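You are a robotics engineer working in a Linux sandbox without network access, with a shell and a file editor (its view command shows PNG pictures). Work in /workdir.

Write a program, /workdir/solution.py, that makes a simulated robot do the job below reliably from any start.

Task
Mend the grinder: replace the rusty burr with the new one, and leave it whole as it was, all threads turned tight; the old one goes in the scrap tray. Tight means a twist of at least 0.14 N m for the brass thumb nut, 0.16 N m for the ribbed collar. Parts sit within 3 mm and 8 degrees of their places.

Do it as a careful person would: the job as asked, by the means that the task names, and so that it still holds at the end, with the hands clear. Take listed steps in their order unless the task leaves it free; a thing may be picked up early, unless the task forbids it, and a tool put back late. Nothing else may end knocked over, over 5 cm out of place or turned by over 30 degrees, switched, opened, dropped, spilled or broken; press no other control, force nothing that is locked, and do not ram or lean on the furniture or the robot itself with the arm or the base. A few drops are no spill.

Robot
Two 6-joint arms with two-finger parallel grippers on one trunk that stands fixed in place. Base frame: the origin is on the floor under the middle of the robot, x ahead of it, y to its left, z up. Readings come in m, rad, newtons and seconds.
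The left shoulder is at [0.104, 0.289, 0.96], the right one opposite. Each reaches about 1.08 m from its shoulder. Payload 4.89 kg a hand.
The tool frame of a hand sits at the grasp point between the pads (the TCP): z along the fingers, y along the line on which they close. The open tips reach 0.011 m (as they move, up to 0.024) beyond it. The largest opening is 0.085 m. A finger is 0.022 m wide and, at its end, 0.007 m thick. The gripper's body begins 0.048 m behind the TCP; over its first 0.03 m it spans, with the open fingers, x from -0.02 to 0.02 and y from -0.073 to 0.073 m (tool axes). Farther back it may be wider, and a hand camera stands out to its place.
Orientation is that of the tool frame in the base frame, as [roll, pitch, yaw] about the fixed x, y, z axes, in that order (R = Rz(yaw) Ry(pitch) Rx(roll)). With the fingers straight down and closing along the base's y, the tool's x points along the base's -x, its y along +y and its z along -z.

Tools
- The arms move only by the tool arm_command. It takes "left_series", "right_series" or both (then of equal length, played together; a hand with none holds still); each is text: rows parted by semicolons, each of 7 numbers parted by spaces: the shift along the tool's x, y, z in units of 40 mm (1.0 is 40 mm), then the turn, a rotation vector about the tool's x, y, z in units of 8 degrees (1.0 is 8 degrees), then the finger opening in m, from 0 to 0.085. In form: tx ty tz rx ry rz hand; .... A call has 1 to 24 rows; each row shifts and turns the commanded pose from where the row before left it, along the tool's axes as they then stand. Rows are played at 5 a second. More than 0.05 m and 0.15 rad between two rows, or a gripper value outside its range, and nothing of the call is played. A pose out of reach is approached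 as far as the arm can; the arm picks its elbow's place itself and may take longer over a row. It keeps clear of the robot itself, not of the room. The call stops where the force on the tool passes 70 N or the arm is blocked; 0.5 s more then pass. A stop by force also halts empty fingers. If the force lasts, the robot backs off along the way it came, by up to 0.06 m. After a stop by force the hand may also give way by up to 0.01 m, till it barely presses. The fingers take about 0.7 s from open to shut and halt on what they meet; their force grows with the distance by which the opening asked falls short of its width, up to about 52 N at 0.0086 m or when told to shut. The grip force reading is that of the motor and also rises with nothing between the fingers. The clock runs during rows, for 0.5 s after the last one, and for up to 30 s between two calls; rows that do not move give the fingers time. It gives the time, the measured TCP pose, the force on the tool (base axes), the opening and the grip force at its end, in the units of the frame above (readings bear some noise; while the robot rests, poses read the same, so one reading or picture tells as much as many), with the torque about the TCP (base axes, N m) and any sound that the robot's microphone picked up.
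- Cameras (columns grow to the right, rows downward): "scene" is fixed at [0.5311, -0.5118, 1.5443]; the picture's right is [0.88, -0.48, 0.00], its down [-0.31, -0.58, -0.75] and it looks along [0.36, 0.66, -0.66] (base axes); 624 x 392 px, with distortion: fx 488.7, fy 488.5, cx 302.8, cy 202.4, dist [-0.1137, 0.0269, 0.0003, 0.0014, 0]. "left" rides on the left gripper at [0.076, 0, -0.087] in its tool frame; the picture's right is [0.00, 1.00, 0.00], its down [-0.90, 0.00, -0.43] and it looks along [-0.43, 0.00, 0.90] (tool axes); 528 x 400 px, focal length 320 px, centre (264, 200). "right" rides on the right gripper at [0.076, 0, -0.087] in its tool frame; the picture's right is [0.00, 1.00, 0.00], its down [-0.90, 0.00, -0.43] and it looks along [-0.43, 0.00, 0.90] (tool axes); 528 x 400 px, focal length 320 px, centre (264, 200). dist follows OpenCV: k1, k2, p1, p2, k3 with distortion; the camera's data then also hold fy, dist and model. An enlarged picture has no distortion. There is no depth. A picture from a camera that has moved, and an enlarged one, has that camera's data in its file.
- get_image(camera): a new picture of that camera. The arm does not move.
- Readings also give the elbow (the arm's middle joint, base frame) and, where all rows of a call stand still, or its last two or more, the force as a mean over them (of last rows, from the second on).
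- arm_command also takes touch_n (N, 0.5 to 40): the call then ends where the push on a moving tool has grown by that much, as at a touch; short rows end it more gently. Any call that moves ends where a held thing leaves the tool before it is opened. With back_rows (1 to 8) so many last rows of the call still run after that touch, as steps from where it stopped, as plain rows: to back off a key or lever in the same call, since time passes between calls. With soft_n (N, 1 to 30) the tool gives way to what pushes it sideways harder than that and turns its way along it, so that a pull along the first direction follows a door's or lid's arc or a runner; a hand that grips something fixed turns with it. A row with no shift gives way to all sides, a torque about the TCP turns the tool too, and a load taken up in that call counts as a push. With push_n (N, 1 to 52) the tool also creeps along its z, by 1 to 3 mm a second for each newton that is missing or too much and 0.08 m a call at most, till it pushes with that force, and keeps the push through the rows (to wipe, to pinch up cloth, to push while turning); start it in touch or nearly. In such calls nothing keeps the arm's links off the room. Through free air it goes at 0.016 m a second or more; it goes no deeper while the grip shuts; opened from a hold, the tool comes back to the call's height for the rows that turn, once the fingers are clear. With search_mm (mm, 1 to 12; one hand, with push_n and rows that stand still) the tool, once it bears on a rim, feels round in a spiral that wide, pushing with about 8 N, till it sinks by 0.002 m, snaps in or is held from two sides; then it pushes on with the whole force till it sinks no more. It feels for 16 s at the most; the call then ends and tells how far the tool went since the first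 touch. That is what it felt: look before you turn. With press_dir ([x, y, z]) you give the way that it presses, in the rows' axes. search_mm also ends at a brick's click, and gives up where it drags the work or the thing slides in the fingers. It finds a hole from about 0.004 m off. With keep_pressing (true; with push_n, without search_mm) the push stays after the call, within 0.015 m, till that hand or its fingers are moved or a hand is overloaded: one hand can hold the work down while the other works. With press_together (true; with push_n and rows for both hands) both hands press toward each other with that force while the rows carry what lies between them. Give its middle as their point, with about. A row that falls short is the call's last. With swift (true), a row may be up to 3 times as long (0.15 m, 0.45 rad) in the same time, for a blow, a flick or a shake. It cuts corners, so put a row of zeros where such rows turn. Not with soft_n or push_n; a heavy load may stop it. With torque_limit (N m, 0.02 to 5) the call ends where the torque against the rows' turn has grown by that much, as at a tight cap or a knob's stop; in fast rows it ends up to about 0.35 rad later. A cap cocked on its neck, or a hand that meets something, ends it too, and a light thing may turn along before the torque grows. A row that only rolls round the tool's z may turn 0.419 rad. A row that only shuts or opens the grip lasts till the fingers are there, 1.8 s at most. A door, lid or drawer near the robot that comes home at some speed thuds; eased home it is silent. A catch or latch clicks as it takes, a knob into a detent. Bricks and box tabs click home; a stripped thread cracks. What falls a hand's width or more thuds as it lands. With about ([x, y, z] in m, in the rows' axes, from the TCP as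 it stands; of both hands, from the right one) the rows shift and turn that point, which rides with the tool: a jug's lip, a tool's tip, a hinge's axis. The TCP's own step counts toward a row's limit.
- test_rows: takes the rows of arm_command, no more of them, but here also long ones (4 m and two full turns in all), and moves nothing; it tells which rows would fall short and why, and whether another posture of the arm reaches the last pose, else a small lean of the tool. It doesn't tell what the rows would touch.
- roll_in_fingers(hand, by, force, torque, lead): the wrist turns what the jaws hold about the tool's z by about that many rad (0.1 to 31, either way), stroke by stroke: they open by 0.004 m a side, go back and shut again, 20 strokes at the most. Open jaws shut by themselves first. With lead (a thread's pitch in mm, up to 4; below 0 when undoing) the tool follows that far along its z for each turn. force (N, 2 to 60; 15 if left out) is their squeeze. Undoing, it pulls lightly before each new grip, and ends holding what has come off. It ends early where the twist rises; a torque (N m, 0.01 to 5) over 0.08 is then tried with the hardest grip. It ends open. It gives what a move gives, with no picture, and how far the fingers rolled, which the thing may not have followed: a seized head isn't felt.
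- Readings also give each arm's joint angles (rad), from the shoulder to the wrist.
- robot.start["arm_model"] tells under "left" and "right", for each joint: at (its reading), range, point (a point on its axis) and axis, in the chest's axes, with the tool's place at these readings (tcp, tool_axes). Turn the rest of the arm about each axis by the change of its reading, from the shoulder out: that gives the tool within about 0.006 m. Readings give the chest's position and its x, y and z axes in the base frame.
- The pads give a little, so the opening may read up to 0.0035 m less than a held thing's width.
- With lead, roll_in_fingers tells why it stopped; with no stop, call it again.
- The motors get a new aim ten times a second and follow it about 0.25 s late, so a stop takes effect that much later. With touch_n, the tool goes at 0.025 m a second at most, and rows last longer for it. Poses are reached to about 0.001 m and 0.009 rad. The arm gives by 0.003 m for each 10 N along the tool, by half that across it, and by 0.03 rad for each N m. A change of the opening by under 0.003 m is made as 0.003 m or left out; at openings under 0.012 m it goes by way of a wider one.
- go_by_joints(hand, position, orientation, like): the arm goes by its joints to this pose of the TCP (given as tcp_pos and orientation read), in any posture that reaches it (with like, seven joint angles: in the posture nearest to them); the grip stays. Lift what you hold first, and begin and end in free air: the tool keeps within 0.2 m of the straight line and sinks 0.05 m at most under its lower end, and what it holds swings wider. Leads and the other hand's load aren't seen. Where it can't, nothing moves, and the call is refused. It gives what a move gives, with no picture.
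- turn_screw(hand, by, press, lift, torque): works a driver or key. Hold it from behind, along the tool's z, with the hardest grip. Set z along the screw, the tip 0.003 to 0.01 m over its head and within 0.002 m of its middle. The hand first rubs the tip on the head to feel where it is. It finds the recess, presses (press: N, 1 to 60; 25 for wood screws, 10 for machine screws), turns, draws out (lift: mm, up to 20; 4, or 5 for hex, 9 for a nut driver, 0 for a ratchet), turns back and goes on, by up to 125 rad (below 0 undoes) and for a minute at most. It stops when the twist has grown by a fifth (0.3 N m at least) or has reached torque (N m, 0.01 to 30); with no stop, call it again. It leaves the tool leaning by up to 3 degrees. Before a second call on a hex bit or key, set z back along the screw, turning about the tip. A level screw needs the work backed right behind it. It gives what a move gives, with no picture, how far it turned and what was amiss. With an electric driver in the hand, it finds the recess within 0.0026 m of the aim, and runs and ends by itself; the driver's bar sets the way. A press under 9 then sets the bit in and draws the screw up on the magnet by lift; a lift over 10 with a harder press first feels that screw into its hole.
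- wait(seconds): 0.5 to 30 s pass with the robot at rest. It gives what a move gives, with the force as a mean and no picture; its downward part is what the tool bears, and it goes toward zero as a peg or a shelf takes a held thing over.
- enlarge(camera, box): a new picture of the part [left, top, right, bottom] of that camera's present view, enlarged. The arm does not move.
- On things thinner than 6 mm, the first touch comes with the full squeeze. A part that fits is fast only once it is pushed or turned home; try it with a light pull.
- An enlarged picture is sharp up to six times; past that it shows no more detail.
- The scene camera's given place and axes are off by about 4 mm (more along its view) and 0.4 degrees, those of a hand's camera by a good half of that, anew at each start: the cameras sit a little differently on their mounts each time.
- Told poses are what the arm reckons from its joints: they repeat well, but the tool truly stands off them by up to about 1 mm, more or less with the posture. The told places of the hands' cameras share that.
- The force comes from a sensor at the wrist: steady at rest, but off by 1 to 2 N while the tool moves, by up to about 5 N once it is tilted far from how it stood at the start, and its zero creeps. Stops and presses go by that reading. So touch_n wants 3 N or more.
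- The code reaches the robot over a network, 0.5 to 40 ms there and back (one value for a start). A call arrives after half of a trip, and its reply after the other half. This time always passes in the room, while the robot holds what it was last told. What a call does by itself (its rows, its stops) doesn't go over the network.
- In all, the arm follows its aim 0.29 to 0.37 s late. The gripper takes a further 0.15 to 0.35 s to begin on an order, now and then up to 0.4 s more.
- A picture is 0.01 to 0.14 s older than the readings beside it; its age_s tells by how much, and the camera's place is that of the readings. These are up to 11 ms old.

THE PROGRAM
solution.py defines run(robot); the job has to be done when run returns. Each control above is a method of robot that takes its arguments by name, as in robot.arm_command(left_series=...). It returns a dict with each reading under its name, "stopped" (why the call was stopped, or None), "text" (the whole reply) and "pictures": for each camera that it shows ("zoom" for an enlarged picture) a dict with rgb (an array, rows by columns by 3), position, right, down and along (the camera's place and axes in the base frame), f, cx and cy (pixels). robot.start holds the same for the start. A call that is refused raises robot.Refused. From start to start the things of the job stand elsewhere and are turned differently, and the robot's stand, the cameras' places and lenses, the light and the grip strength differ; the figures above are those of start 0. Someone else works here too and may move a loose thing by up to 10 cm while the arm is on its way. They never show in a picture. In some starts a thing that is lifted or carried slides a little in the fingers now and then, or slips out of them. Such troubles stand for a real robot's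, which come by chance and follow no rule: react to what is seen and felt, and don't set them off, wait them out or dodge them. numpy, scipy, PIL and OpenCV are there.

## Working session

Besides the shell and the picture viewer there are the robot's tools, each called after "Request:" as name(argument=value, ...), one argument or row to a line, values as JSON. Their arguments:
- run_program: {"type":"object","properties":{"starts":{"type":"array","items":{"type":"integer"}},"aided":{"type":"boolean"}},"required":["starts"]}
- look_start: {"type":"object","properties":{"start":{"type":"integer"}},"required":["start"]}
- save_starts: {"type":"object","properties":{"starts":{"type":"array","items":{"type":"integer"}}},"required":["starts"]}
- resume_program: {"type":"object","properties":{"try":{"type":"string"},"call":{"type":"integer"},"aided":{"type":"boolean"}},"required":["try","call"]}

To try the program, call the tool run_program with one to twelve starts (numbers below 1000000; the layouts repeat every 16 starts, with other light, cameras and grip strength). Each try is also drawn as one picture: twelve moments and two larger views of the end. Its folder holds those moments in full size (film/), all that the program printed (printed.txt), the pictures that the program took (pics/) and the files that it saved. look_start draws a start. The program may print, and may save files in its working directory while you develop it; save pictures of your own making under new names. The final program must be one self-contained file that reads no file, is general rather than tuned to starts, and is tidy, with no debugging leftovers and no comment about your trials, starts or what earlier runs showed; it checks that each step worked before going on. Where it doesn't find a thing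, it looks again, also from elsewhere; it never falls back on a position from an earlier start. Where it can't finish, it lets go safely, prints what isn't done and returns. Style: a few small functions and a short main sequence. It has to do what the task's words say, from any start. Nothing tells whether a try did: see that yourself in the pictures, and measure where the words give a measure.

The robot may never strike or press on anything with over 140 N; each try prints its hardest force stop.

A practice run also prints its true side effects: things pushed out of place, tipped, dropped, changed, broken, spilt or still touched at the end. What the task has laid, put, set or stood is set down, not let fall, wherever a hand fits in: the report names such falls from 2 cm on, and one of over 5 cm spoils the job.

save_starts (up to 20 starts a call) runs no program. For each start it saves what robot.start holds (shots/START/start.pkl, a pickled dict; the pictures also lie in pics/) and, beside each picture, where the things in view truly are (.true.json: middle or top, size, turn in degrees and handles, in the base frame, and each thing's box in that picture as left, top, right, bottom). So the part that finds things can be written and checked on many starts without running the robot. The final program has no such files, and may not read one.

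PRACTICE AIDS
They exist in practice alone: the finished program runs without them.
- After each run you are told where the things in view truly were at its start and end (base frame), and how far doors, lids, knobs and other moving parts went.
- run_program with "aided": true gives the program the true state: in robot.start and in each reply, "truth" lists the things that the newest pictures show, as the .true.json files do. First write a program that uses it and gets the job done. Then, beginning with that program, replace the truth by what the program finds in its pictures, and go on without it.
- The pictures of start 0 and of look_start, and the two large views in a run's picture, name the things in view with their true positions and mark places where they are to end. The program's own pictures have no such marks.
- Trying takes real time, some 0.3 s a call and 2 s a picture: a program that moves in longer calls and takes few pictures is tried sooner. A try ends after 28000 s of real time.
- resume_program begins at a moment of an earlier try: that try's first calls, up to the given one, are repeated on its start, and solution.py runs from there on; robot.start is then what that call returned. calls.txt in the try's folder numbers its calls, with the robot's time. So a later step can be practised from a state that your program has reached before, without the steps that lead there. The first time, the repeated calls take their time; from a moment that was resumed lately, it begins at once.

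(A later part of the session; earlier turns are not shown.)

```bash
cd /workdir && sed -n 1,430p solution.py
```

```text
"""Mends the coffee grinder: strips it to its shaft, swaps the burr and builds it up again.

Poses are 4x4 matrices in the base frame. A part's pose lies in the middle of its top face.
"""
import itertools
from dataclasses import dataclass
from functools import partial

import cv2
import numpy as np
from numpy.linalg import inv, norm
from scipy.spatial.transform import Rotation

TABLE = 0.74            # height of the bench top
BODY_TOP = 0.098        # the grinder's housing, over the bench
STUD_TOP = 0.136        # the tip of its shaft, over the bench
TRAY_FLOOR = 0.004
TRAY_SIZE = np.array([0.130, 0.104])
GREEN = (-0.06, 0.125, -0.065)  # the tint of the bench, in white light
WOOD = (0.335, -0.06, -0.275)   # the tint of the side table, against that of the bench
WIDE_OPEN = 0.085
NEAR = 0.91             # from a shoulder: so far out the fingers can still point straight down
FAR = 1.02              # from a shoulder: a part that lies farther off is fetched by the other hand
TRIES, SEARCHES = 10, 3     # for one step
ASKEW, TOPPLED, UPSIDE_DOWN = 0.15, 0.7, 2.3    # slants of a part from which it counts as such


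class Mishap(Exception):
    """A step went wrong, and may be tried again."""


class Lost(Mishap):
    """A thing was not found, wherever it was looked for."""


# ---------------------------------------------------------------- geometry

def frame(shift=(0, 0, 0), turn=(0, 0, 0)):
    pose = np.eye(4)
    pose[:3, :3], pose[:3, 3] = Rotation.from_rotvec(turn).as_matrix(), shift
    return pose


def upright(place, yaw=0.0):
    return frame(place, (0, 0, yaw))


def downward(yaw, tilt):
    """The tool with its fingers down and its camera behind them, leaning toward yaw by tilt."""
    return frame(turn=(0, 0, yaw)) @ frame(turn=(0, np.pi - tilt, 0))


def raised(pose, by):
    return frame((0, 0, by)) @ pose


def apply(pose, points):
    return points @ pose[:3, :3].T + pose[:3, 3]


def heading(pose):
    return np.arctan2(-pose[0, 1], pose[1, 1])


def slant(pose):
    return np.arccos(np.clip(pose[2, 2], -1, 1))


def wrap(angle):
    return (angle + np.pi) % (2 * np.pi) - np.pi


def circle(radius, centre=(0, 0, 0), count=60):
    """Outlines are arrays of short strokes, each a pair of points."""
    angles = np.arange(count)[:, None] * 2 * np.pi / count + [0, 0.001]
    return centre + radius * np.stack([np.cos(angles), np.sin(angles), 0 * angles], -1)


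def line(start, end, count=10):
    shares = np.linspace(0, 1, count)[:, None, None] + [[0], [0.001]]
    return start + shares * np.subtract(end, start)


def repeated(outline, times):
    return np.vstack([apply(upright((0, 0, 0), 2 * np.pi * k / times), outline) for k in range(times)])


# ---------------------------------------------------------------- the things

@dataclass(eq=False)
class Part:
    name: str
    outline: np.ndarray         # the round edges of its top face
    others: np.ndarray          # the edges of its foot and of its lugs
    profile: np.ndarray         # radius and height of its side, from the top face down
    seat: float                 # its top face over the bench, when fitted
    width: float = 0.0          # between the pads
    depth: float = 0.0          # of the fingertips under its top face
    aside: float = 0.0          # of the grip from its axis
    ways: int = 1               # in how many turned positions it may be fitted
    key: np.ndarray = None      # the edges that show how it is turned
    lugs: float = 0.0           # how much wider it is across its lugs
    rests: tuple = (0, 90, 180)     # the slants at which it may lie on the bench, in degrees
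    props: tuple = (20, 40, 160)    # and those at which it may lean on something
    hues: tuple = ((0.6, 0.68), (2.0, 1.5))     # the least and the most of (red / blue, green / red)
    pitch: float = 0.0          # of its thread
    travel: float = 0.0         # from the thread's start to its seat
    twist: float = 0.0          # what counts as tight, N m
    tight: bool = False
    measured: bool = False      # whether seat is as the camera saw it before the part came off
    fallen: bool = False        # and not properly set down since
    ever_fell: bool = False
    pose: np.ndarray = None
    span: float = 0.0           # between the pads, in the hold planned for it
    tilt: float = 0.0           # at which it is to be set down

    def __post_init__(self):
        self.radius, self.height = abs(self.profile).max(0)
        self.middle = np.array([0, 0, -self.height / 2])
        self.size, self.brown = np.hypot(self.radius, self.height / 2), self.hues[0][0] > 1
        self.flip = frame(2 * self.middle, (0, np.pi, 0))

    def opening(self):
        return self.span + (0.014 if self.fallen else 0.022)

    def resting(self, place, yaw, tilt=0.0):
        """Its pose as it rests on place, tipped toward yaw by tilt."""
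        lift = ((self.profile - self.middle[1:]) @ (np.sin(tilt), -np.cos(tilt))).max()
        return raised(upright(place, yaw), lift) @ frame(turn=(0, tilt, 0)) @ frame(-self.middle)

    def ground(self, pose):
        """The place on which it rests at this pose."""
        return apply(pose, self.middle) - apply(self.resting((0, 0, 0), 0, slant(pose)), self.middle)

    def may_rest(self, pose):
        return abs(slant(pose) - np.radians(self.rests)).min() < 0.3

    def silhouette(self, eye):
        """The edges that show from a point in the part's frame, evenly thinned out."""
        x, y, z = eye
        strokes, toward, grazings = [self.outline, self.others], upright((0, 0, 0), np.arctan2(y, x)), []
        for (r0, z0), (r1, z1) in zip(self.profile, self.profile[1:]):
            grazings.append((r0 - (z - z0) * (r1 - r0) / (z0 - z1)) / max(np.hypot(x, y), 1e-6))
            corner, side = circle(r0, (0, 0, z0)), line((r0, 0, z0), (r1, 0, z1), int(18 * (z0 - z1) / self.radius) + 2)
            strokes.append(apply(toward, corner[np.sum(corner[:, 0, :1] / r0 > grazings[-2:], axis=1) == 1]))
            for turn in np.arccos(grazings[-1]) * np.array([1, -1]) if abs(grazings[-1]) < 1 else ():
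                strokes.append(apply(toward @ upright((0, 0, 0), turn), side))
        strokes = np.vstack(strokes)
        rays = strokes[:, :1] + (eye - strokes[:, :1]) * np.linspace(0.003, 2 * self.size, 16)[:, None] / norm(eye)
        solid = np.interp(-rays[..., 2], -self.profile[:, 1], self.profile[:, 0], left=0, right=0)
        strokes = strokes[np.all(norm(rays[..., :2], axis=2) > solid - 0.0005, axis=1)]
        cells = np.round(strokes[:, 0] @ np.linalg.svd([eye])[2][1:].T * 15 / self.size)
        return strokes[np.unique(cells, axis=0, return_index=True)[1]]


def shape(top, foot, *profile):
    """A round part's edges and profile, from radii and depths in mm."""
    profile = np.array(profile) * (0.001, -0.001)
    return [np.vstack([circle(0.001 * radius, (0, 0, level), 60 if radius > 5 else 30) for radius in radii])
            for radii, level in ((top, 0), (foot, profile[-1, 1]))] + [profile]


def make_parts():
    """The bare neck, the stack on it from the bottom up, and the new burr."""
    hole = repeated(line((0.00442, -0.0035, 0), (0.00442, 0.0035, 0)), 4)
    corners = [(0.0208, -0.004, -0.011), (0.024, -0.004, -0.011), (0.024, 0.004, -0.011), (0.0208, 0.004, -0.011)]
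    lug = np.vstack([line(a, b, 5) for a, b in zip(corners, corners[1:])])
    cone = shape([8.8], [13.5], (8.8, 0), (8.8, 13), (13.2, 25), (13.5, 30))
    burr = dict(seat=0.125, width=0.017, depth=0.013, ways=4, key=hole, rests=(0, 101, 180), props=(20, 40, 65, 85))
    neck = Part('neck', *shape([23.6, 21.8], [25], (25, 0), (25, 11)), 0.1088)
    nut = Part('thumb nut', *shape([10.5, 3.3], [10.5, 4.4], (10.5, 0), (10.5, 14)), 0.139,
               width=0.0205, depth=0.012, hues=((2, 0.54), (20, 1.1)), pitch=0.001, travel=0.0064, twist=0.14)
    ring = Part('ring burr', *shape([20.4, 15.3], [19.5, 15.3], (20.4, 0), (20.4, 24), (19.5, 25)), 0.120,
                width=0.039, depth=0.010, ways=2, key=lug, lugs=0.009, rests=(0, 90, 108, 180))
    ribs = [line(corner, np.subtract(corner, (0, 0, 0.0064)), 5) for corner in corners[1:3]]
    ring.others = np.vstack([ring.others, repeated(np.vstack([lug, lug - (0, 0, 0.0064), *ribs]), 2)])
    collar = Part('collar', *shape([28.7, 22.3], [28.7, 25.9], (28.7, 0), (28.7, 37)), 0.1364,
                  width=0.056, depth=0.022, pitch=0.002, travel=0.005, twist=0.16)
    collar.outline[60:] -= (0, 0, 0.0014)       # its bore is chamfered
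    hopper = Part('hopper', *shape([41.8, 38.8], [21.5, 17.6], (41.8, 0), (41.8, 30), (21.5, 56), (21.5, 70)), 0.194,
                  width=0.005, depth=0.025, aside=0.040, hues=((1.4, 0.62), (2.7, 1.05)), rests=(0, 63, 180))
    lid = Part('lid', *shape([42.9], [42.9], (42.9, 0), (42.9, 8.5)), 0.1955,
               width=0.023, depth=-0.003, rests=(0,), props=(12, 25, 40))
    old_burr = Part('rusty burr', *cone, hues=((1.7, 0.46), (4.8, 0.75)), **burr)
    return neck, old_burr, nut, ring, collar, hopper, lid, Part('new burr', *cone, **burr)


HOUSING = np.array([0.115, 0.150])
SIDES = np.array([(1, 0), (-1, 0), (0, 1), (0, -1)])
BUTTON = (0, -0.048, BODY_TOP)      # in the grinder's frame, which lies on its axis, at the bench
# The edges of the wide open fingers, in the tool frame.
FINGERTIPS = np.vstack([line(np.multiply(a, (1, side, 1)), np.multiply(b, (1, side, 1)))
                        for side in (1, -1) for a, b in (
                            ((0.0097, 0.0445, 0.0092), (0.0097, 0.048, 0.0092)),
                            ((-0.006, 0.0427, 0.011), (0.007, 0.0427, 0.011)),
                            ((-0.011, 0.0427, 0.004), (-0.011, 0.0427, -0.008)),
                            ((0.011, 0.0491, 0.007), (0.011, 0.0491, 0.001)))])
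# Views from above: how far ahead and aside of the grinder they aim, and the tool's yaw and tilt.
OVERLOOKS = ((-0.1, -0.05, 0, 0.2), (0.04, 0, 0, 0), (-0.03, -0.2, 0.3, 0.2), (0, 0.12, -0.6, 0.2))
TURNS = (0, 0.6, -0.6, 1.2, -1.2)       # by which a part may be turned as it is put aside
BITES = (0.002, 0.004, 0.006)           # how far the fingertips may overlap the end of a toppled part
RIGHTING = 1.25         # a part that is turned by this much settles on its next face
LEANS = np.arange(-10, 11) * 0.09       # the tilts of the tool at which a part may be gripped
WRIST = np.array([0, 0, -0.242])        # in the tool frame, as is the camera's nominal pose
CAMERA = frame((0.076, 0, -0.087), (0, -0.4438, 0)) @ frame(turn=(0, 0, np.pi / 2))


# ---------------------------------------------------------------- pictures

def sample(image, pixels):
    pixels = pixels.astype(np.float32) - 0.5
    return cv2.remap(image, pixels[..., 0], pixels[..., 1], cv2.INTER_LINEAR, borderValue=(np.nan,) * 3)


def edge_field(image, blur):
    """Per pixel, the direction across an edge as a doubled angle; near zero where there is none."""
    down, right = np.nan_to_num(np.gradient(cv2.GaussianBlur(image, (0, 0), blur), axis=(0, 1)))
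    field = ((right + 1j * down) ** 2).sum(2) / ((right ** 2 + down ** 2).sum(2) + (1.6 / blur) ** 2)
    return np.dstack([field.real, field.imag]).astype(np.float32)


def unshaded(colours):
    """Colours in which shadows and gleams count for little."""
    logs = np.log(colours + 8)
    return 40 * (logs - 0.7 * logs.mean(-1, keepdims=True))


def tints(colours):
    """The colours with their brightness taken out, and the tint of the green bench among them."""
    tint = np.log(np.nan_to_num(colours) + 4)
    tint -= tint.mean(2, keepdims=True)
    green = tint[tint[..., 1] > tint[..., 0].clip(0.07)]
    return tint, np.median(green, axis=0) if len(green) else np.array(GREEN)


def crossing(strokes):
    """What edge_field holds where an edge runs along these flat strokes."""
    along = (strokes[..., 1, :2] - strokes[..., 0, :2]) @ [1, 1j]
    doubled = -(along / abs(along)) ** 2
    return np.stack([doubled.real, doubled.imag], -1)


def match(field, strokes):
    """Per pixel of an edge_field, how well flat strokes laid round it (in pixels) agree with the edges."""
    half = int(abs(strokes[..., :2]).max()) + 2
    kernel = np.zeros((2 * half + 1, 2 * half + 1, 2), np.float32)
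    columns, rows = np.round(strokes[:, 0, :2].T).astype(int) + half
    np.add.at(kernel, (rows, columns), crossing(strokes) / len(strokes))
    return sum(cv2.filter2D(field[..., k], -1, kernel[..., k], borderType=cv2.BORDER_CONSTANT) for k in (0, 1))


def summits(score, least):
    return (score == cv2.dilate(score, np.ones((9, 9)))) & (score > least)


class View:
    """A picture, with the pose of the camera that took it."""

    def __init__(self, picture, camera, gains=1):
        self.camera, self.focal = camera, picture['f']
        self.centre = np.array([picture['cx'], picture['cy']])
        self.rgb = cv2.GaussianBlur((picture['rgb'] * gains).astype(np.float32), (0, 0), 1.0)

    def pixel(self, points):
        seen = apply(inv(self.camera), points)
        return self.centre + self.focal * seen[..., :2] / seen[..., 2:]

    def scale(self, pose):
        """Pixels per metre at this pose."""
        return self.focal / norm(pose[:3, 3] - self.camera[:3, 3])

    def grid(self, centre, half, cell):
        """A level grid of points round centre, and their colours."""
        steps = np.arange(-round(half / cell), round(half / cell) + 1) * cell
        points = centre + np.stack(np.broadcast_arrays(steps[None], steps[:, None], 0), -1)
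        return points, sample(self.rgb, self.pixel(points))

    def search(self, outline, centre, spread):
        """The likely places of a level, round outline within spread of centre, the best first."""
        cell = np.clip(spread / 40, 0.0003, 0.0008)
        points, colours = self.grid(centre, spread + abs(outline[..., :2]).max() + 4 * cell, cell)
        score = match(edge_field(colours, 0.8), outline / cell)
        peaks = summits(score, 0.3)
        return points[peaks][np.argsort(-score[peaks])[:30]]

    def rummage(self, part, guess, spread):
        """Scores and poses of a part within spread of guess, the best first."""
        place, eye, cell = part.ground(guess), self.camera[:3, 3], max(part.size / 20, spread / 200)
        centre = place + (0, 0, part.radius)
        points, colours = self.grid(centre, spread + 1.2 * part.size, cell)
        field, found = edge_field(2 * unshaded(colours), 0.9), []

        def agreement(pose):
            rays = apply(pose, part.silhouette(apply(inv(pose), eye))) - eye
            return match(field, (eye - centre + rays * (centre - eye)[2] / rays[..., 2:]) / cell) * len(rays) ** 0.3

        for tilt, side in itertools.product(np.radians(part.rests + part.props), (0, np.pi)):
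            yaws = heading(guess) + side + np.linspace(-1.5, 1.5, int(15 * np.sin(tilt)) + 1)
            poses = [part.resting(place, yaw, tilt) for yaw in yaws]
            scores = np.array([agreement(pose) for pose in poses])
            found += [(scores[:, i, j].max(), frame(points[i, j] - centre) @ poses[scores[:, i, j].argmax()])
                      for i, j in np.argwhere(summits(scores.max(0), 0.7))]
        return sorted(found, key=lambda option: -option[0])

    def sweep(self, outline, pose, spans):
        """The best of a grid of poses: so far each way along and about the axes of this one."""
        step, lever = 0.0006, norm(outline, axis=2).max()
        counts = 2 * np.ceil(np.multiply(spans, [1, 1, 1, lever, lever, lever]) / step).astype(int) + 1
        grid = np.array(list(itertools.product(*(np.linspace(-s, s, n) for s, n in zip(spans, counts)))))
        turned = np.einsum('gij,nkj->gnki', Rotation.from_rotvec(grid[:, 3:]).as_matrix(), outline)
        strokes = self.pixel(apply(pose, turned + grid[:, None, None, :3]))
        field = edge_field(self.rgb, max(0.5, 0.4 * step * self.scale(pose)))
        score = np.nan_to_num(sample(field, strokes[:, :, 0]) * crossing(strokes)).sum(2).mean(1)
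        return pose @ frame(*np.split(grid[score.argmax()], 2))

    def edges(self, strokes, reach):
        """For each stroke: the nearest strong edge within reach (pixels), its normal and its contrast."""
        pixels = self.pixel(strokes)
        along = pixels[:, 1] - pixels[:, 0]
        along /= norm(along, axis=1, keepdims=True)
        normal, steps = along[:, ::-1] * [1, -1], np.arange(-int(reach) - 3, int(reach) + 4)
        across = pixels[:, :1] + normal[:, None] * steps[:, None]
        profile = sum(sample(self.rgb, across + k * along[:, None]) for k in (-2, 0, 2)) / 3
        slope = np.nan_to_num(norm(profile[:, 2:] - profile[:, :-2], axis=2))
        left, middle, right, steps = slope[:, :-2], slope[:, 1:-1], slope[:, 2:], steps[2:-2]
        peaks = middle * (middle >= np.maximum(left, right))
        best = np.arange(len(strokes)), (peaks * np.exp(-0.5 * (steps / reach) ** 2)).argmax(1)
        between = 0.5 * (left - right)[best] / np.minimum((left + right - 2 * middle)[best], -1e-6)
        return pixels[:, 0] + normal * (steps[best[1]] + between.clip(-1, 1))[:, None], normal, peaks[best]

    def fit(self, outline, pose, slack, within=0.001):
        """Snaps an outline to the edges, with this slack along and about its axes.

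        Gives the pose and the share of the outline that lies on an edge.
        """
        change, scale, stiffness = np.zeros(6), self.scale(pose), np.maximum(slack, 1e-5) ** -2.0

        def misses(change):
            placed = apply(pose @ frame(*np.split(change, 2)), outline[:, 0])
            return ((self.pixel(placed) - found) * normal).sum(1) / scale

        for reach in within * np.array([1, 0.7, 0.5]):
            found, normal, contrast = self.edges(apply(pose @ frame(*np.split(change, 2)), outline), reach * scale)
            for width in reach / np.array([2, 3, 4]):
                miss = misses(change)
                slopes = np.array([misses(change + nudge) - miss for nudge in 1e-5 * np.eye(6)]) / 1e-5
                weights = (np.minimum(contrast / 5, 1) / (1 + (miss / width) ** 2) / 0.0003) ** 2
                change -= np.linalg.solve(slopes * weights @ slopes.T + np.diag(stiffness),
                                          slopes @ (weights * miss) + stiffness * change)
        near = max(0.0002, 0.5 / scale, 0.005 * np.ptp(outline[..., 0]))
        return pose @ frame(*np.split(change, 2)), np.mean((abs(misses(change)) < near) & (contrast > 2))

    def shows(self, part, guess):
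        """The pose of the part if it is about at guess, else None."""
        starts = [guess] + [upright(place, heading(guess)) for rise in (0, -0.002, 0.002)
                            for place in self.search(part.outline, raised(guess, rise)[:3, 3], 0.01)[:1]]
        fits = [self.fit(part.outline, start, (0.005, 0.005, 0.005, 0.05, 0.05, 0)) for start in starts]
        pose, share = next(fit for fit in fits if fit[1] > max(share for _, share in fits) - 0.03)
        if part.key is not None:
            x, y, _ = apply(inv(pose), self.camera[:3, 3])
            pose = self.sweep(part.key, pose @ upright((0, 0, 0), np.arctan2(y, x)), (0, 0, 0, 0, 0, np.pi / part.ways))
            pose, share = self.fit(np.vstack([part.outline, part.key]), pose, (0.005, 0.005, 0.005, 0.05, 0.05, 0.1))
        face = apply(pose, 0.95 * part.outline[None, :60, 0])
        red, _, blue = np.median(np.nan_to_num(sample(self.rgb, self.pixel(face)))[0], axis=0)
        near = norm((pose - guess)[:3, 3]) < 0.015
        return pose if near and share > 0.6 and (red > 1.5 * blue) == part.brown else None

    def snap(self, part, pose):
        """As fit, for the whole of a part that lies anyhow."""
        for stage, within in enumerate(np.clip(part.size / np.array([4, 8, 16, 64]), 0.001, 0.006)):
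            if stage == 2 and part.lugs:        # they may point anywhere
                pose = self.sweep(part.others[120:], pose, (0, 0, 0, 0, 0, np.pi / 2))
            outline = part.silhouette(apply(inv(pose), self.camera[:3, 3]))
            pose, share = self.fit(outline, pose, (0.005, 0.005, 0.005, 0.1, 0.1, 0.05), within)
        return pose, share

    def is_reversed(self, part, pose, doubt):
        """Whether a part that seems to be at pose fits the picture better end for end."""
        return self.snap(part, pose @ part.flip)[1] > self.snap(part, pose)[1] + doubt

    def contrast(self, part, pose):
        """The share of the part's contour at this pose that has its colour inside and another one outside."""
        middle, outline = self.pixel(apply(pose, part.middle)), part.silhouette(apply(inv(pose), self.camera[:3, 3]))
        rays = self.pixel(apply(pose, outline[:, 0])) - middle
        sectors = np.round(np.arctan2(*rays.T) * 12 / np.pi) % 24
        rim = np.array([max(rays[sectors == sector], key=norm) for sector in np.unique(sectors)])
        inner, outer = sample(self.rgb, middle + np.multiply.outer((0.85, 1.15), rim))
        red, green, blue = np.median(np.nan_to_num(inner), axis=0) + 0.1
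        hue = np.array([red / blue, green / red])
        return all(hue == hue.clip(*part.hues)) * np.mean(norm(unshaded(inner) - unshaded(outer), axis=1) > 3)

    def tumbled(self, part, guess, spread, may_be):
        """The pose of the part if it lies anyhow within spread of guess and where it may be, else None."""
        def fitted(starts):
            fits = [(score, *self.snap(part, pose)) for score, pose in starts]
            fits = [(score, pose, share, self.contrast(part, pose)) for score, pose, share in fits if may_be(pose)]
            return sorted(fits, key=lambda fit: -fit[0] * fit[2] * fit[3])

        starts = list(itertools.islice((start for start in self.rummage(part, guess, spread) if may_be(start[1])), 30))
        fits = fitted(starts + [(score, guess) for score, _ in starts[:1]])
        nudges = [frame(part.middle, turn) @ frame(-part.middle) for turn in circle(0.15, count=4)[:, 0]]
        fits += fitted((score, pose @ nudge) for score, pose, _, _ in fits[:3] for nudge in nudges)
        least = (0.57 if spread > 0.05 else 0.64) - 4 * part.size
        fits = [(score * share, pose) for score, pose, share, contrast in fits
                if share > max(least, 0.9 - contrast / 2)]
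        if not fits:
            return None
        _, pose = max(fits, key=lambda fit: fit[0])
        if part.may_rest(pose @ part.flip) and self.is_reversed(part, pose, 0.1):
            pose = pose @ part.flip
        ray, above = pose[:3, 3] - self.camera[:3, 3], part.ground(pose)[2] - TABLE
        return frame(-ray * above / ray[2]) @ pose if above < 0.015 else pose


def find_grinder(picture):
    """Roughly where the grinder stands: the largest red patch ahead of the robot, if that is large enough."""
    red, green, blue = np.moveaxis(cv2.GaussianBlur(picture['rgb'].astype(np.float32), (0, 0), 1.0), 2, 0)
    mask = cv2.morphologyEx(np.uint8(red > 2 * np.maximum(green, blue) + 8), cv2.MORPH_OPEN, np.ones((3, 3)))
    _, _, stats, middles = cv2.connectedComponentsWithStats(mask)
    lens = np.array([[picture['f'], 0, picture['cx']], [0, picture.get('fy', picture['f']), picture['cy']], [0, 0, 1]])
    for patch in 1 + np.argsort(-stats[1:, cv2.CC_STAT_AREA]):
        x, y = cv2.undistortPoints(middles[None, None, patch], lens, picture.get('dist')).ravel()
        ray = x * picture['right'] + y * picture['down'] + picture['along']
        depth = (TABLE + 0.7 * BODY_TOP - picture['position'][2]) / ray[2]
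        x, y, _ = picture['position'] + ray * depth
        if depth * np.sqrt(stats[patch, cv2.CC_STAT_AREA]) > 0.05 * picture['f'] and 0.4 < x < 1.15 and abs(y) < 0.8:
            return upright((x, y, TABLE), -np.pi / 2)
    return None
```

```bash
cd /workdir && sed -n 430,860p solution.py
```

```text
def find_heading(view, grinder):
    """The grinder's pose, turned to fit the straight edges of its red housing and the place of its button."""
    def redness(colours):
        return (colours[..., 0] - colours[..., 1]) / (colours[..., 0] + colours[..., 1] + 30)

    _, colours = view.grid(grinder[:3, 3] + (0, 0, BODY_TOP), 0.11, 0.001)
    down, right = np.nan_to_num(np.gradient(cv2.GaussianBlur(redness(colours), (0, 0), 2.0)))
    slope = (right + 1j * down)[np.hypot(right, down) > 0.02]
    yaws = np.radians(np.arange(0, 90, 0.2))
    votes = np.exp(30 * (np.cos(4 * (np.angle(slope) - yaws[:, None])) - 1)) @ abs(slope) ** 2

    def button(pose):
        disc, ring = (np.nan_to_num(redness(sample(view.rgb, view.pixel(apply(pose, circle(radius, BUTTON)))))).mean()
                      for radius in (0.003, 0.013))
        return ring - disc + 0.05 * np.cos(heading(pose) - heading(grinder))

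    return max((upright(grinder[:3, 3], yaws[votes.argmax()] + k * np.pi / 2) for k in range(4)), key=button)


def find_tray(view, centre):
    """The pose of the scrap tray's floor: a yellow rectangle of the right size, seen whole."""
    points, colours = view.grid((*centre[:2], TABLE + 0.02), 0.5, 0.002)
    red, green, blue = np.moveaxis(np.nan_to_num(colours), 2, 0)
    yellow = np.uint8((green > 2.2 * blue + 5) & (red > green) & (red < 1.7 * green))
    for contour in cv2.findContours(yellow, cv2.RETR_EXTERNAL, cv2.CHAIN_APPROX_SIMPLE)[0]:
        middle, sides, angle = cv2.minAreaRect(contour)
        if abs(0.002 * np.sort(sides)[::-1] - TRAY_SIZE).max() < 0.018:
            place = points[0, 0, :2] + 0.002 * np.array(middle)
            return upright((*place, TABLE + TRAY_FLOOR), np.radians(angle + 90 * (sides[1] > sides[0])))
    return None


def find_room(view, centre):
    """Places on the green bench and the wooden table beside it, each with how far it is bare round them."""
    points, colours = view.grid((*centre[:2], TABLE), 0.4, 0.002)
    tint, bench = tints(colours)
    room = np.zeros(tint.shape[:2])
    for shade, spread in ((bench, 0.09), (bench + WOOD, 0.05)):
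        bare = np.pad(np.uint8(norm(tint - shade, axis=2) < spread), 1)
        for rim in cv2.findContours(bare, cv2.RETR_EXTERNAL, cv2.CHAIN_APPROX_SIMPLE)[0]:
            if cv2.contourArea(rim) > 6000:
                top = cv2.fillConvexPoly(0 * bare, cv2.convexHull(rim), 1)
                to_things, to_rim = (0.002 * cv2.distanceTransform(mask, cv2.DIST_L2, 5) for mask in (bare, top))
                room = np.maximum(room, np.minimum(to_things, to_rim - 0.018)[1:-1, 1:-1])
    return points[::5, ::5].reshape(-1, 3), room[::5, ::5].ravel()


# ---------------------------------------------------------------- the arm

def fingertip(opening):
    """How far the fingertips reach beyond the TCP."""
    return np.interp(opening, (0.02, 0.039, 0.056, 0.085), (0.024, 0.0215, 0.018, 0.011))


def hull(opening):
    """Points on the fingers, their links, the gripper's body, the wrist and the camera, in the tool frame."""
    half = opening / 2
    boxes = [(0, 0.011, half + 0.008, fingertip(opening)), (0, 0.018, half + 0.02, -0.015),
             (0, 0.02, half + 0.032, -0.03), (0, 0.04, 0.073, -0.06)]
    boxes += [(0, 0.05, 0.045, z) for z in np.arange(-0.21, -0.08, 0.02)]
    boxes += [(0.08, 0.03, 0.035, z) for z in (-0.06, -0.085, -0.11)]
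    return np.array([(x + dx * i, dy * j, z) for x, dx, dy, z in boxes for i in (-1, 0, 1) for j in (-1, -0.4, 0.4, 1)])


class Hand:
    """One arm, with its gripper and its camera."""

    def __init__(self, robot, side):
        self.robot, self.side, self.mount, self.gains = robot, side, CAMERA, 1
        self.outward = 1 if side == 'left' else -1
        self.shoulder = np.array([0.06, 0.42 * self.outward, 0.96])
        self.opening, self.part, self.hold = WIDE_OPEN, None, None
        self.note(robot.start, True)

    def note(self, reply, aimless=False):
        self.reply = reply
        self.pose = frame(self.read('tcp_pos'), Rotation.from_euler('xyz', self.read('orientation')).as_rotvec())
        stop = reply['stopped'] or ('a pose is out of reach' if 'out of reach' in reply['text'] else '')
        if aimless or stop:
            self.aim = self.pose
        return stop

    def read(self, name):
        return self.reply[f'{self.side}_{name}']

    def bearing(self, pose):
        x, y, _ = pose[:3, 3] - self.shoulder
        return np.arctan2(y, x)

    def distance(self, pose):
        return norm((pose[:3, 3] - self.shoulder)[:2])

    def posture(self, pose):
        """For the tool at pose: the forearm's end from the shoulder, how the wrist leans outward, and its spin."""
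        x, y, z = apply(pose, WRIST) - self.shoulder
        out = np.sqrt(max(0.0, x * x + y * y - 0.133 ** 2))
        plane = upright((0, 0, 0), np.arctan2(y, x) + self.outward * np.arctan2(0.133, out))
        tool = plane.T @ pose
        lean = np.arctan2(tool[0, 2], -tool[2, 2])
        link = np.array([np.cos(lean), 0, np.sin(lean)])
        return apply(plane, (out, 0, z) - 0.0997 * link), lean, np.arctan2(link @ tool[:3, 1], -link @ tool[:3, 0])

    def reaches(self, pose):
        forearm, lean, _ = self.posture(pose)
        return norm(forearm) < 0.812 and lean > -0.6

    def is_folded(self, pose):
        return norm(self.posture(pose)[0]) < 0.33

    def eased(self, pose):
        """The pose, leaning outward as far as it takes to reach it."""
        bearing, pose = self.bearing(pose), pose.copy()
        lean = frame(turn=0.03 * np.array([np.sin(bearing), -np.cos(bearing), 0]))[:3, :3]
        while not self.reaches(pose) and pose[2, 2] < -0.62:
            pose[:3, :3] = lean @ pose[:3, :3]
        return pose

    def above(self, pose, by):
        """A pose so far above this one, leaned and drawn in as far as it takes to reach it."""
        pose = self.eased(raised(pose, by))
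        while norm(self.posture(pose)[0]) > 0.812:
            pose[:3, 3] -= 0.01 * (pose[:3, 3] - self.shoulder) * (1, 1, 0.2)
        return pose

    def way(self, goal, step):
        """Poses from the present aim straight to goal, at most step apart, with the wrist kept in its range."""
        start, shift = self.aim, (goal - self.aim)[:3, 3]
        swing = np.cross(start[:3, 2], goal[:3, 2])
        swing /= np.sinc(np.arctan2(norm(swing), start[:3, 2] @ goal[:3, 2]) / np.pi)
        spin = self.posture(goal)[2] - self.posture(start)[2]
        spin += wrap(heading(inv(frame(turn=swing) @ start) @ goal) - spin)
        count = int(max(norm(shift) / step, np.hypot(norm(swing), spin) / min(0.14, 4 * step))) + 1
        return [frame(start[:3, 3] + shift * share, swing * share) @ frame(-start[:3, 3]) @ start
                @ frame(turn=(0, 0, spin * share)) for share in np.linspace(0, 1, count + 1)]

    def play(self, goal, step, rest=0, **options):
        """Goes straight to goal and rests for so many rows; gives why it was stopped, if it was."""
        poses, self.aim = self.way(goal, step) + [goal] * rest, goal
        moves = [inv(before) @ after for before, after in zip(poses, poses[1:])]
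        rows = [(*move[:3, 3] / 0.04, *Rotation.from_matrix(move[:3, :3]).as_rotvec(degrees=True) / 8, self.opening)
                for move in moves]
        for first in range(0, len(rows), 24):
            series = '; '.join(' '.join(f'{value:.6f}' for value in row) for row in rows[first:first + 24])
            stop = self.note(self.robot.arm_command(**{f'{self.side}_series': series}, **options))
            if stop:
                break
        if self.part and ('left the tool' in stop or self.read('opening') < self.part.span - 0.004):
            lost, self.part = self.part, None
            lost.fallen = lost.ever_fell = True
            lost.pose = lost.resting((*(self.pose @ inv(self.hold))[:2, 3], TABLE), heading(lost.pose))
            raise Mishap(f'the {lost.name} slipped out of the fingers')
        return stop

    def move(self, goal, rest=0):
        stop = self.play(goal, 0.03 if self.part else 0.045, rest)
        if stop:
            raise Mishap(stop)

    def feel(self, goal, force=5):
        """Goes slowly to goal; tells whether it met something on the way."""
        return bool(self.play(goal, 0.005, touch_n=force))

    def press(self, force, **options):
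        """Pushes straight down with this force."""
        self.play(self.aim, 0.01, 5, push_n=force, press_dir=list(-self.aim[2, :3]), **options)
        self.aim = self.pose

    def set_fingers(self, opening):
        self.opening = opening
        self.play(self.aim, 0.01)

    def roll(self, **how):
        stop = self.note(self.robot.roll_in_fingers(hand=self.side, **how), True)
        return stop, abs(self.reply.get('fingers rolled', 0))

    def travel(self, goal, level):
        """Goes to goal by a way on which the TCP crosses the bench no lower than level."""
        if self.aim[2, 3] < level - 0.002:
            self.move(self.above(self.aim, level - self.aim[2, 3]))
        if goal[2, 3] < level - 0.002:
            self.move(self.above(goal, level - goal[2, 3]))
        self.move(self.eased(goal), rest=2)

    def look(self, pose=None, radius=None):
        """A picture; enlarged round pose, if one is given."""
        camera = self.pose @ self.mount
        if pose is None:
            return View(self.robot.get_image(camera=self.side)['pictures'][self.side], camera, self.gains)
        whole = self.robot.start['pictures'][self.side]
        view, size = View(whole, camera), np.array(whole['rgb'].shape[1::-1]) / 2
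        half = size * np.clip(radius * view.scale(pose) / size[1], 1 / 6, 0.9)
        middle = view.pixel(pose[:3, 3]).clip(half, 2 * size - half)
        box = [int(v) for v in (*(middle - half), *(middle + half))]
        return View(self.robot.enlarge(camera=self.side, box=box)['pictures']['zoom'], camera, self.gains)

    def calibrate(self, view):
        """Finds how the camera sits on its mount and its colour cast, from a view of the wide open fingers."""
        seen = view.sweep(FINGERTIPS, self.pose, (0.005, 0.005, 0.006, 0, 0, 0))
        seen, share = view.fit(FINGERTIPS, seen, (0.005, 0.005, 0.005, 0, 0, 0.004))
        if share > 0.6:
            self.mount, self.gains = inv(seen) @ view.camera, np.exp(GREEN - tints(view.rgb)[1])
        return share > 0.6


# ---------------------------------------------------------------- the job

def hold_at(tips, tool, span):
    """The tool's pose in the frame of a part that it holds, from the place of the fingertips."""
    return frame(tips - fingertip(span) * tool[:3, 2]) @ tool


def holds_from_above(part, tilts):
    """The holds on a standing part, each with its cost."""
    part.span, part.tilt, holds = part.width, 0.0, []
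    for yaw, tilt in itertools.product(np.arange(24) * np.pi / 12, tilts):
        tool, depth = downward(yaw, tilt), part.depth - 0.011 * abs(np.sin(tilt))
        holds.append((hold_at(tool[:3, 1] * part.aside - (0, 0, depth), tool, part.span), 2 * abs(tilt)))
    return holds


def holds_across(part, turn):
    """The holds across the upper end of a toppled part, which is to be turned so far toward upright."""
    by_foot, holds = slant(part.pose) > UPSIDE_DOWN, []
    part.span, part.tilt = 2 * part.profile[-1, 0] if by_foot else part.width, max(0.0, slant(part.pose) - turn)
    for yaw, tilt, depth, beyond in itertools.product((0, np.pi), np.arange(48) * np.pi / 24, BITES, BITES):
        tool = downward(yaw, tilt)
        place = (0, 0, depth - part.height) if by_foot else tool[:3, 1] * part.aside - (0, 0, depth)
        holds.append((hold_at(place + beyond * tool[:3, 2], tool, part.span), -60 * (depth + beyond)))
    return holds


def holds_as_it_lies(part, by_ends):
    """The holds by which a part that lies against something can be taken away: by its ends, or across its foot."""
    part.span, part.tilt, holds = part.height if by_ends else 2 * part.profile[-1, 0], slant(part.pose), []
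    place = part.middle if by_ends else np.array([0, 0, 0.004 - part.height])
    level = frame(turn=(0, -np.clip(part.tilt, 1.57, 1.8), 0)) @ upright((0, 0, 0), by_ends * np.pi / 2)
    for yaw, tilt, skew, aside, beyond in itertools.product((0, np.pi), LEANS[::2], (0, 0.3, -0.3),
                                                            (0, 0.007, -0.007), (0.003, -0.003)):
        tool, cost = level @ downward(yaw + skew, tilt), abs(tilt) + 3 * abs(skew) + 60 * abs(aside) - 100 * beyond
        holds.append((hold_at(place + tool[:3, :3] @ (aside, 0, beyond), tool, part.span), cost))
    return holds


def vantage(pose, distance, yaw, tilt=0.18, ray=0.25):
    """The tool's pose from which its camera sees pose at this distance, past whatever it holds."""
    return frame(pose[:3, 3]) @ downward(yaw, tilt) @ frame(-CAMERA[:3, 3] - distance * np.array([-ray, 0, 1]))


class Job:
    """What is known of the bench, and the steps of the work."""

    def __init__(self, robot):
        *self.stack, self.new_burr = make_parts()
        self.robot, self.neck, self.parts = robot, self.stack[0], self.stack[1:] + [self.new_burr]
        self.hands = [Hand(robot, 'left'), Hand(robot, 'right')]        # the first does the work
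        self.hand = self.grinder = self.tray = self.room = None
        self.blocked = []       # poses that the tool could not get to in this step

    # ---- where things are

    def seat_of(self, part):
        return raised(self.grinder, part.seat)

    def housing(self):
        return self.grinder @ frame((0, -0.0055, 0))

    def top(self):
        """The height of the grinder as far as it is built."""
        return TABLE + max(STUD_TOP, *(part.seat for part in self.stack))

    def rise(self, part, pose):
        """How far a part has to go up from pose to be clear of the grinder."""
        below = [other.seat for other in self.stack if other is not part]
        return max(0.01, TABLE + max(STUD_TOP, *below) + 0.008 + part.height - pose[2, 3])

    def is_on_axis(self, pose):
        return norm((pose - self.grinder)[:2, 3]) < 0.02 and pose[2, 3] > TABLE + BODY_TOP

    def clearance(self, points, but):
        """The least distance from these points to the grinder, the tray's walls and the parts, but for one."""
        blocks = [(self.housing(), HOUSING / 2 - 0.007, 0.008, TABLE + BODY_TOP),
                  (self.grinder @ frame(BUTTON), (0, 0), 0.008, TABLE + BODY_TOP + 0.006),
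                  (self.grinder, (0, 0), self.neck.radius, TABLE + self.neck.seat),
                  (self.grinder, (0, 0), 0.004, TABLE + STUD_TOP)]
        blocks += [(upright(part.pose[:3, 3]), (0, 0), part.radius, part.pose[2, 3])
                   for part in self.parts if part.pose is not None and part is not but and part is not self.hand.part]
        for side in SIDES * TRAY_SIZE / 2 if self.tray is not None else ():
            blocks.append((self.tray @ frame((*0.9 * side, 0)), TRAY_SIZE / 2 - abs(side), 0.007, TABLE + 0.022))
        return min(np.maximum(norm(np.maximum(abs(apply(inv(pose), points)[:, :2]) - half, 0), axis=1) - radius,
                              points[:, 2] - top).min() for pose, half, radius, top in blocks)

    def go(self, goal):
        """Takes the hand to goal, over the top of the grinder unless it is already near."""
        hand = self.hand
        below = 0.035 + (hand.part.height if hand.part else 0)
        near = norm((goal - hand.aim)[:2, 3]) < 0.06 and slant(inv(hand.aim) @ goal) < 0.7
        hand.travel(goal, min(goal[2, 3], hand.aim[2, 3]) if near else self.top() + 0.015 + below)

    def overlook(self, number, *detail):
        """A view of the bench round the grinder, from one of several places."""
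        ahead, aside, yaw, tilt = OVERLOOKS[number]
        self.go(vantage(upright(self.grinder[:3, 3] + (ahead, aside, 0)), 0.5, yaw, tilt, 0.13 + tilt))
        if not self.hand.part and self.hand.opening < WIDE_OPEN:
            self.hand.set_fingers(WIDE_OPEN)
        return self.hand.look(*detail)

    def change_to(self, hand):
        """Goes on with this hand, and moves the other out of its way."""
        if hand is not self.hand:
            idle = self.hands[hand is self.hands[0]]
            idle.travel(frame(idle.shoulder * (1, 1.6, 1) + (0.26, 0, 0.16)) @ downward(0, 0), 1.1)
            self.hand = hand

    def take_over(self, hand):
        """Readies a hand and its camera for work at the grinder."""
        self.change_to(hand)
        if hand.mount is CAMERA and not any(hand.calibrate(self.overlook(k)) for k in range(len(OVERLOOKS))):
            raise Mishap('the camera does not show the fingers')

    def hand_for(self, pose):
        """Readies the working hand, or the other one if the pose lies far out on its side."""
        if not self.hand.part:
            self.take_over(min(self.hands, key=lambda hand: max(FAR, hand.distance(pose))))
        return self.hand

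    def survey(self):
        view = self.overlook(0)
        self.room, tray = find_room(view, self.grinder[:3, 3]), find_tray(view, self.grinder[:3, 3])
        self.tray = self.tray if tray is None else tray
        self.grinder = find_heading(view, self.grinder)
        for part in self.stack:
            part.pose = self.seat_of(part)

    def could_stand(self, part, place, view):
        """Whether a part may stand there: on the grinder if it is high up, else on the bench and in plain view."""
        if place[2] > TABLE + BODY_TOP:
            return part in self.stack or all(abs(apply(inv(self.housing()), place)[:2]) < HOUSING / 2)
        sightline = np.linspace(place + (0, 0, 0.02), view.camera[:3, 3], 30)
        red, green, blue = sample(view.rgb, view.pixel(circle(part.radius + 0.015, (*place[:2], TABLE))))[:, 0].T
        on_bench = np.mean((green ** 2 > 1.25 * red * blue) | (green > 1.3 * blue)) > 0.3
        return on_bench and self.clearance(sightline, part) > 0

    def could_lie(self, part, pose):
        """Whether a part may lie so: on the grinder, or on the bench and not where another part is."""
        ground = part.ground(pose)
        *place, level = apply(inv(self.housing()), ground)
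        if all(np.abs(place) < HOUSING / 2):
            return BODY_TOP - 0.015 < level < self.top() - TABLE + 0.015
        if abs(level) > 0.012 or not part.may_rest(pose) and self.clearance(ground[None], part) > part.size:
            return False
        return all(norm((other.pose[:3, 3] - ground)[:2]) > other.radius for other in self.parts if other is not part)

    def seek_standing(self, part, number):
        """Where the part seems to stand, as seen from one of the overlooks."""
        heights = [part.seat] if part in self.stack else [part.height]
        if part.pose is not None:
            heights += [height for height in (part.height, part.seat, BODY_TOP + part.height) if height not in heights]
        yaw = heading(self.grinder if part.pose is None else part.pose)
        for height in heights:
            hand = self.hand_for(self.grinder)
            view, centre = self.overlook(number), np.array([*self.grinder[:2, 3], TABLE + height])
            places = view.search(part.outline, centre, 0.6 if height < BODY_TOP else 0.16)
            guesses = [upright(place, yaw) for place in places if self.could_stand(part, place, view)][:3]
            yield from [hand.look(guess, 2 * part.radius).shows(part, guess) for guess in guesses]

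    def seek_lying(self, part, turn):
        """Where the part seems to lie: on the grinder, along its walls and on the bench round where it last was."""
        last = part.ground(part.pose)
        places = [self.grinder[:3, 3] + (0, 0, level) for level in (BODY_TOP, self.top() - TABLE - 0.015)]
        places += [apply(self.housing(), np.append(side * (HOUSING / 2 + part.radius), 0)) for side in SIDES]
        places += [(last[0] + x, last[1] + y, TABLE) for x, y in itertools.product((-0.18, 0, 0.18), repeat=2)]
        for place in sorted(places, key=lambda place: norm((place - last)[:2])):
            guess = part.resting(place, 0)
            if self.approach(part, guess, turn, (0.48, 0.34)):
                yield self.hand.look(guess, 0.1 + part.size).tumbled(part, guess, 0.1, partial(self.could_lie, part))

    def sightings(self, part):
        """Where the part may be, as the whole bench is searched from one place after another."""
        if part.fallen and norm((part.pose - self.grinder)[:2, 3]) < 0.03:
            yield self.seat_of(part)
        yield part.pose
        for number, turn in enumerate((0, 0.8, -0.8, 0.4)):
            yield from self.seek_standing(part, number)
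            if part.fallen or part.pose is not None and number == 3:
                yield from self.seek_lying(part, turn)

    def approach(self, part, guess, turn, distances=(0.18, 0.26, 0.36)):
        """Takes the camera to the first of the distances from guess that gives a clear view; tells whether one did."""
        hand = self.hand_for(guess)
        farther, ray = (hand.part.height / 2 - 0.01, 0.25 - 2 * hand.part.radius) if hand.part else (0, 0.25)
        for distance, more in itertools.product(distances, (0, 0.5, -0.5, 1, -1, 1.6, -1.6)):
            pose = hand.eased(vantage(guess, distance + farther, hand.bearing(guess) + turn + more, ray=ray))
            eye, place = apply(pose, CAMERA[:3, 3]), guess[:3, 3]
            sightline = np.linspace(place + (eye - place) * 0.033 / distance, eye, 25)
            clear = self.clearance(apply(pose, hull(hand.opening)), part) > 0.015
            if clear and self.clearance(sightline, part) > 0.005 and hand.reaches(pose) and not hand.is_folded(pose):
                self.go(pose)
                return True
        return False

    def inspect(self, part, guess):
        """The exact pose of the part if the camera shows it about at guess, else None."""
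        lying, axis = None, guess[:3, 2]
        if slant(guess) > ASKEW:
            view = self.hand.look(guess @ frame(part.middle), 1.2 * part.size + 0.015)
            lying = view.tumbled(part, guess, 0.015,
                                 lambda pose: pose[:3, 2] @ axis > 0.75 and self.could_lie(part, pose))
            guess = guess if lying is None else lying
            if slant(guess) > TOPPLED:
                return lying
            guess = part.resting(part.ground(guess), heading(guess))
        view = self.hand.look(guess, 1.2 * part.radius + 0.008)
        pose = view.shows(part, guess)
        if pose is None:
            return lying if lying is not None and slant(lying) > ASKEW else None
        if part.ever_fell and 180 in part.rests and not self.is_on_axis(pose) and view.is_reversed(part, pose, 0.015):
            return pose @ part.flip
        return pose

    def locate(self, part):
        """Finds a part exactly, and so the grinder if the part sits on it."""
        guesses = (guess for guess in self.sightings(part) if guess is not None)
        looks = (self.inspect(part, guess) for guess in guesses for turn in (0, 0.4)
                 if self.approach(part, guess, turn))
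        pose = next((pose for pose in looks if pose is not None), None)
        if pose is None:
            raise Lost(f'the {part.name} is nowhere to be seen')
        part.pose = pose if slant(pose) > 0.07 else upright(pose[:3, 3], heading(pose))
        if not part.measured and abs(pose[2, 3] - TABLE - part.seat) < 0.005:
            part.seat, part.measured = pose[2, 3] - TABLE, True
```

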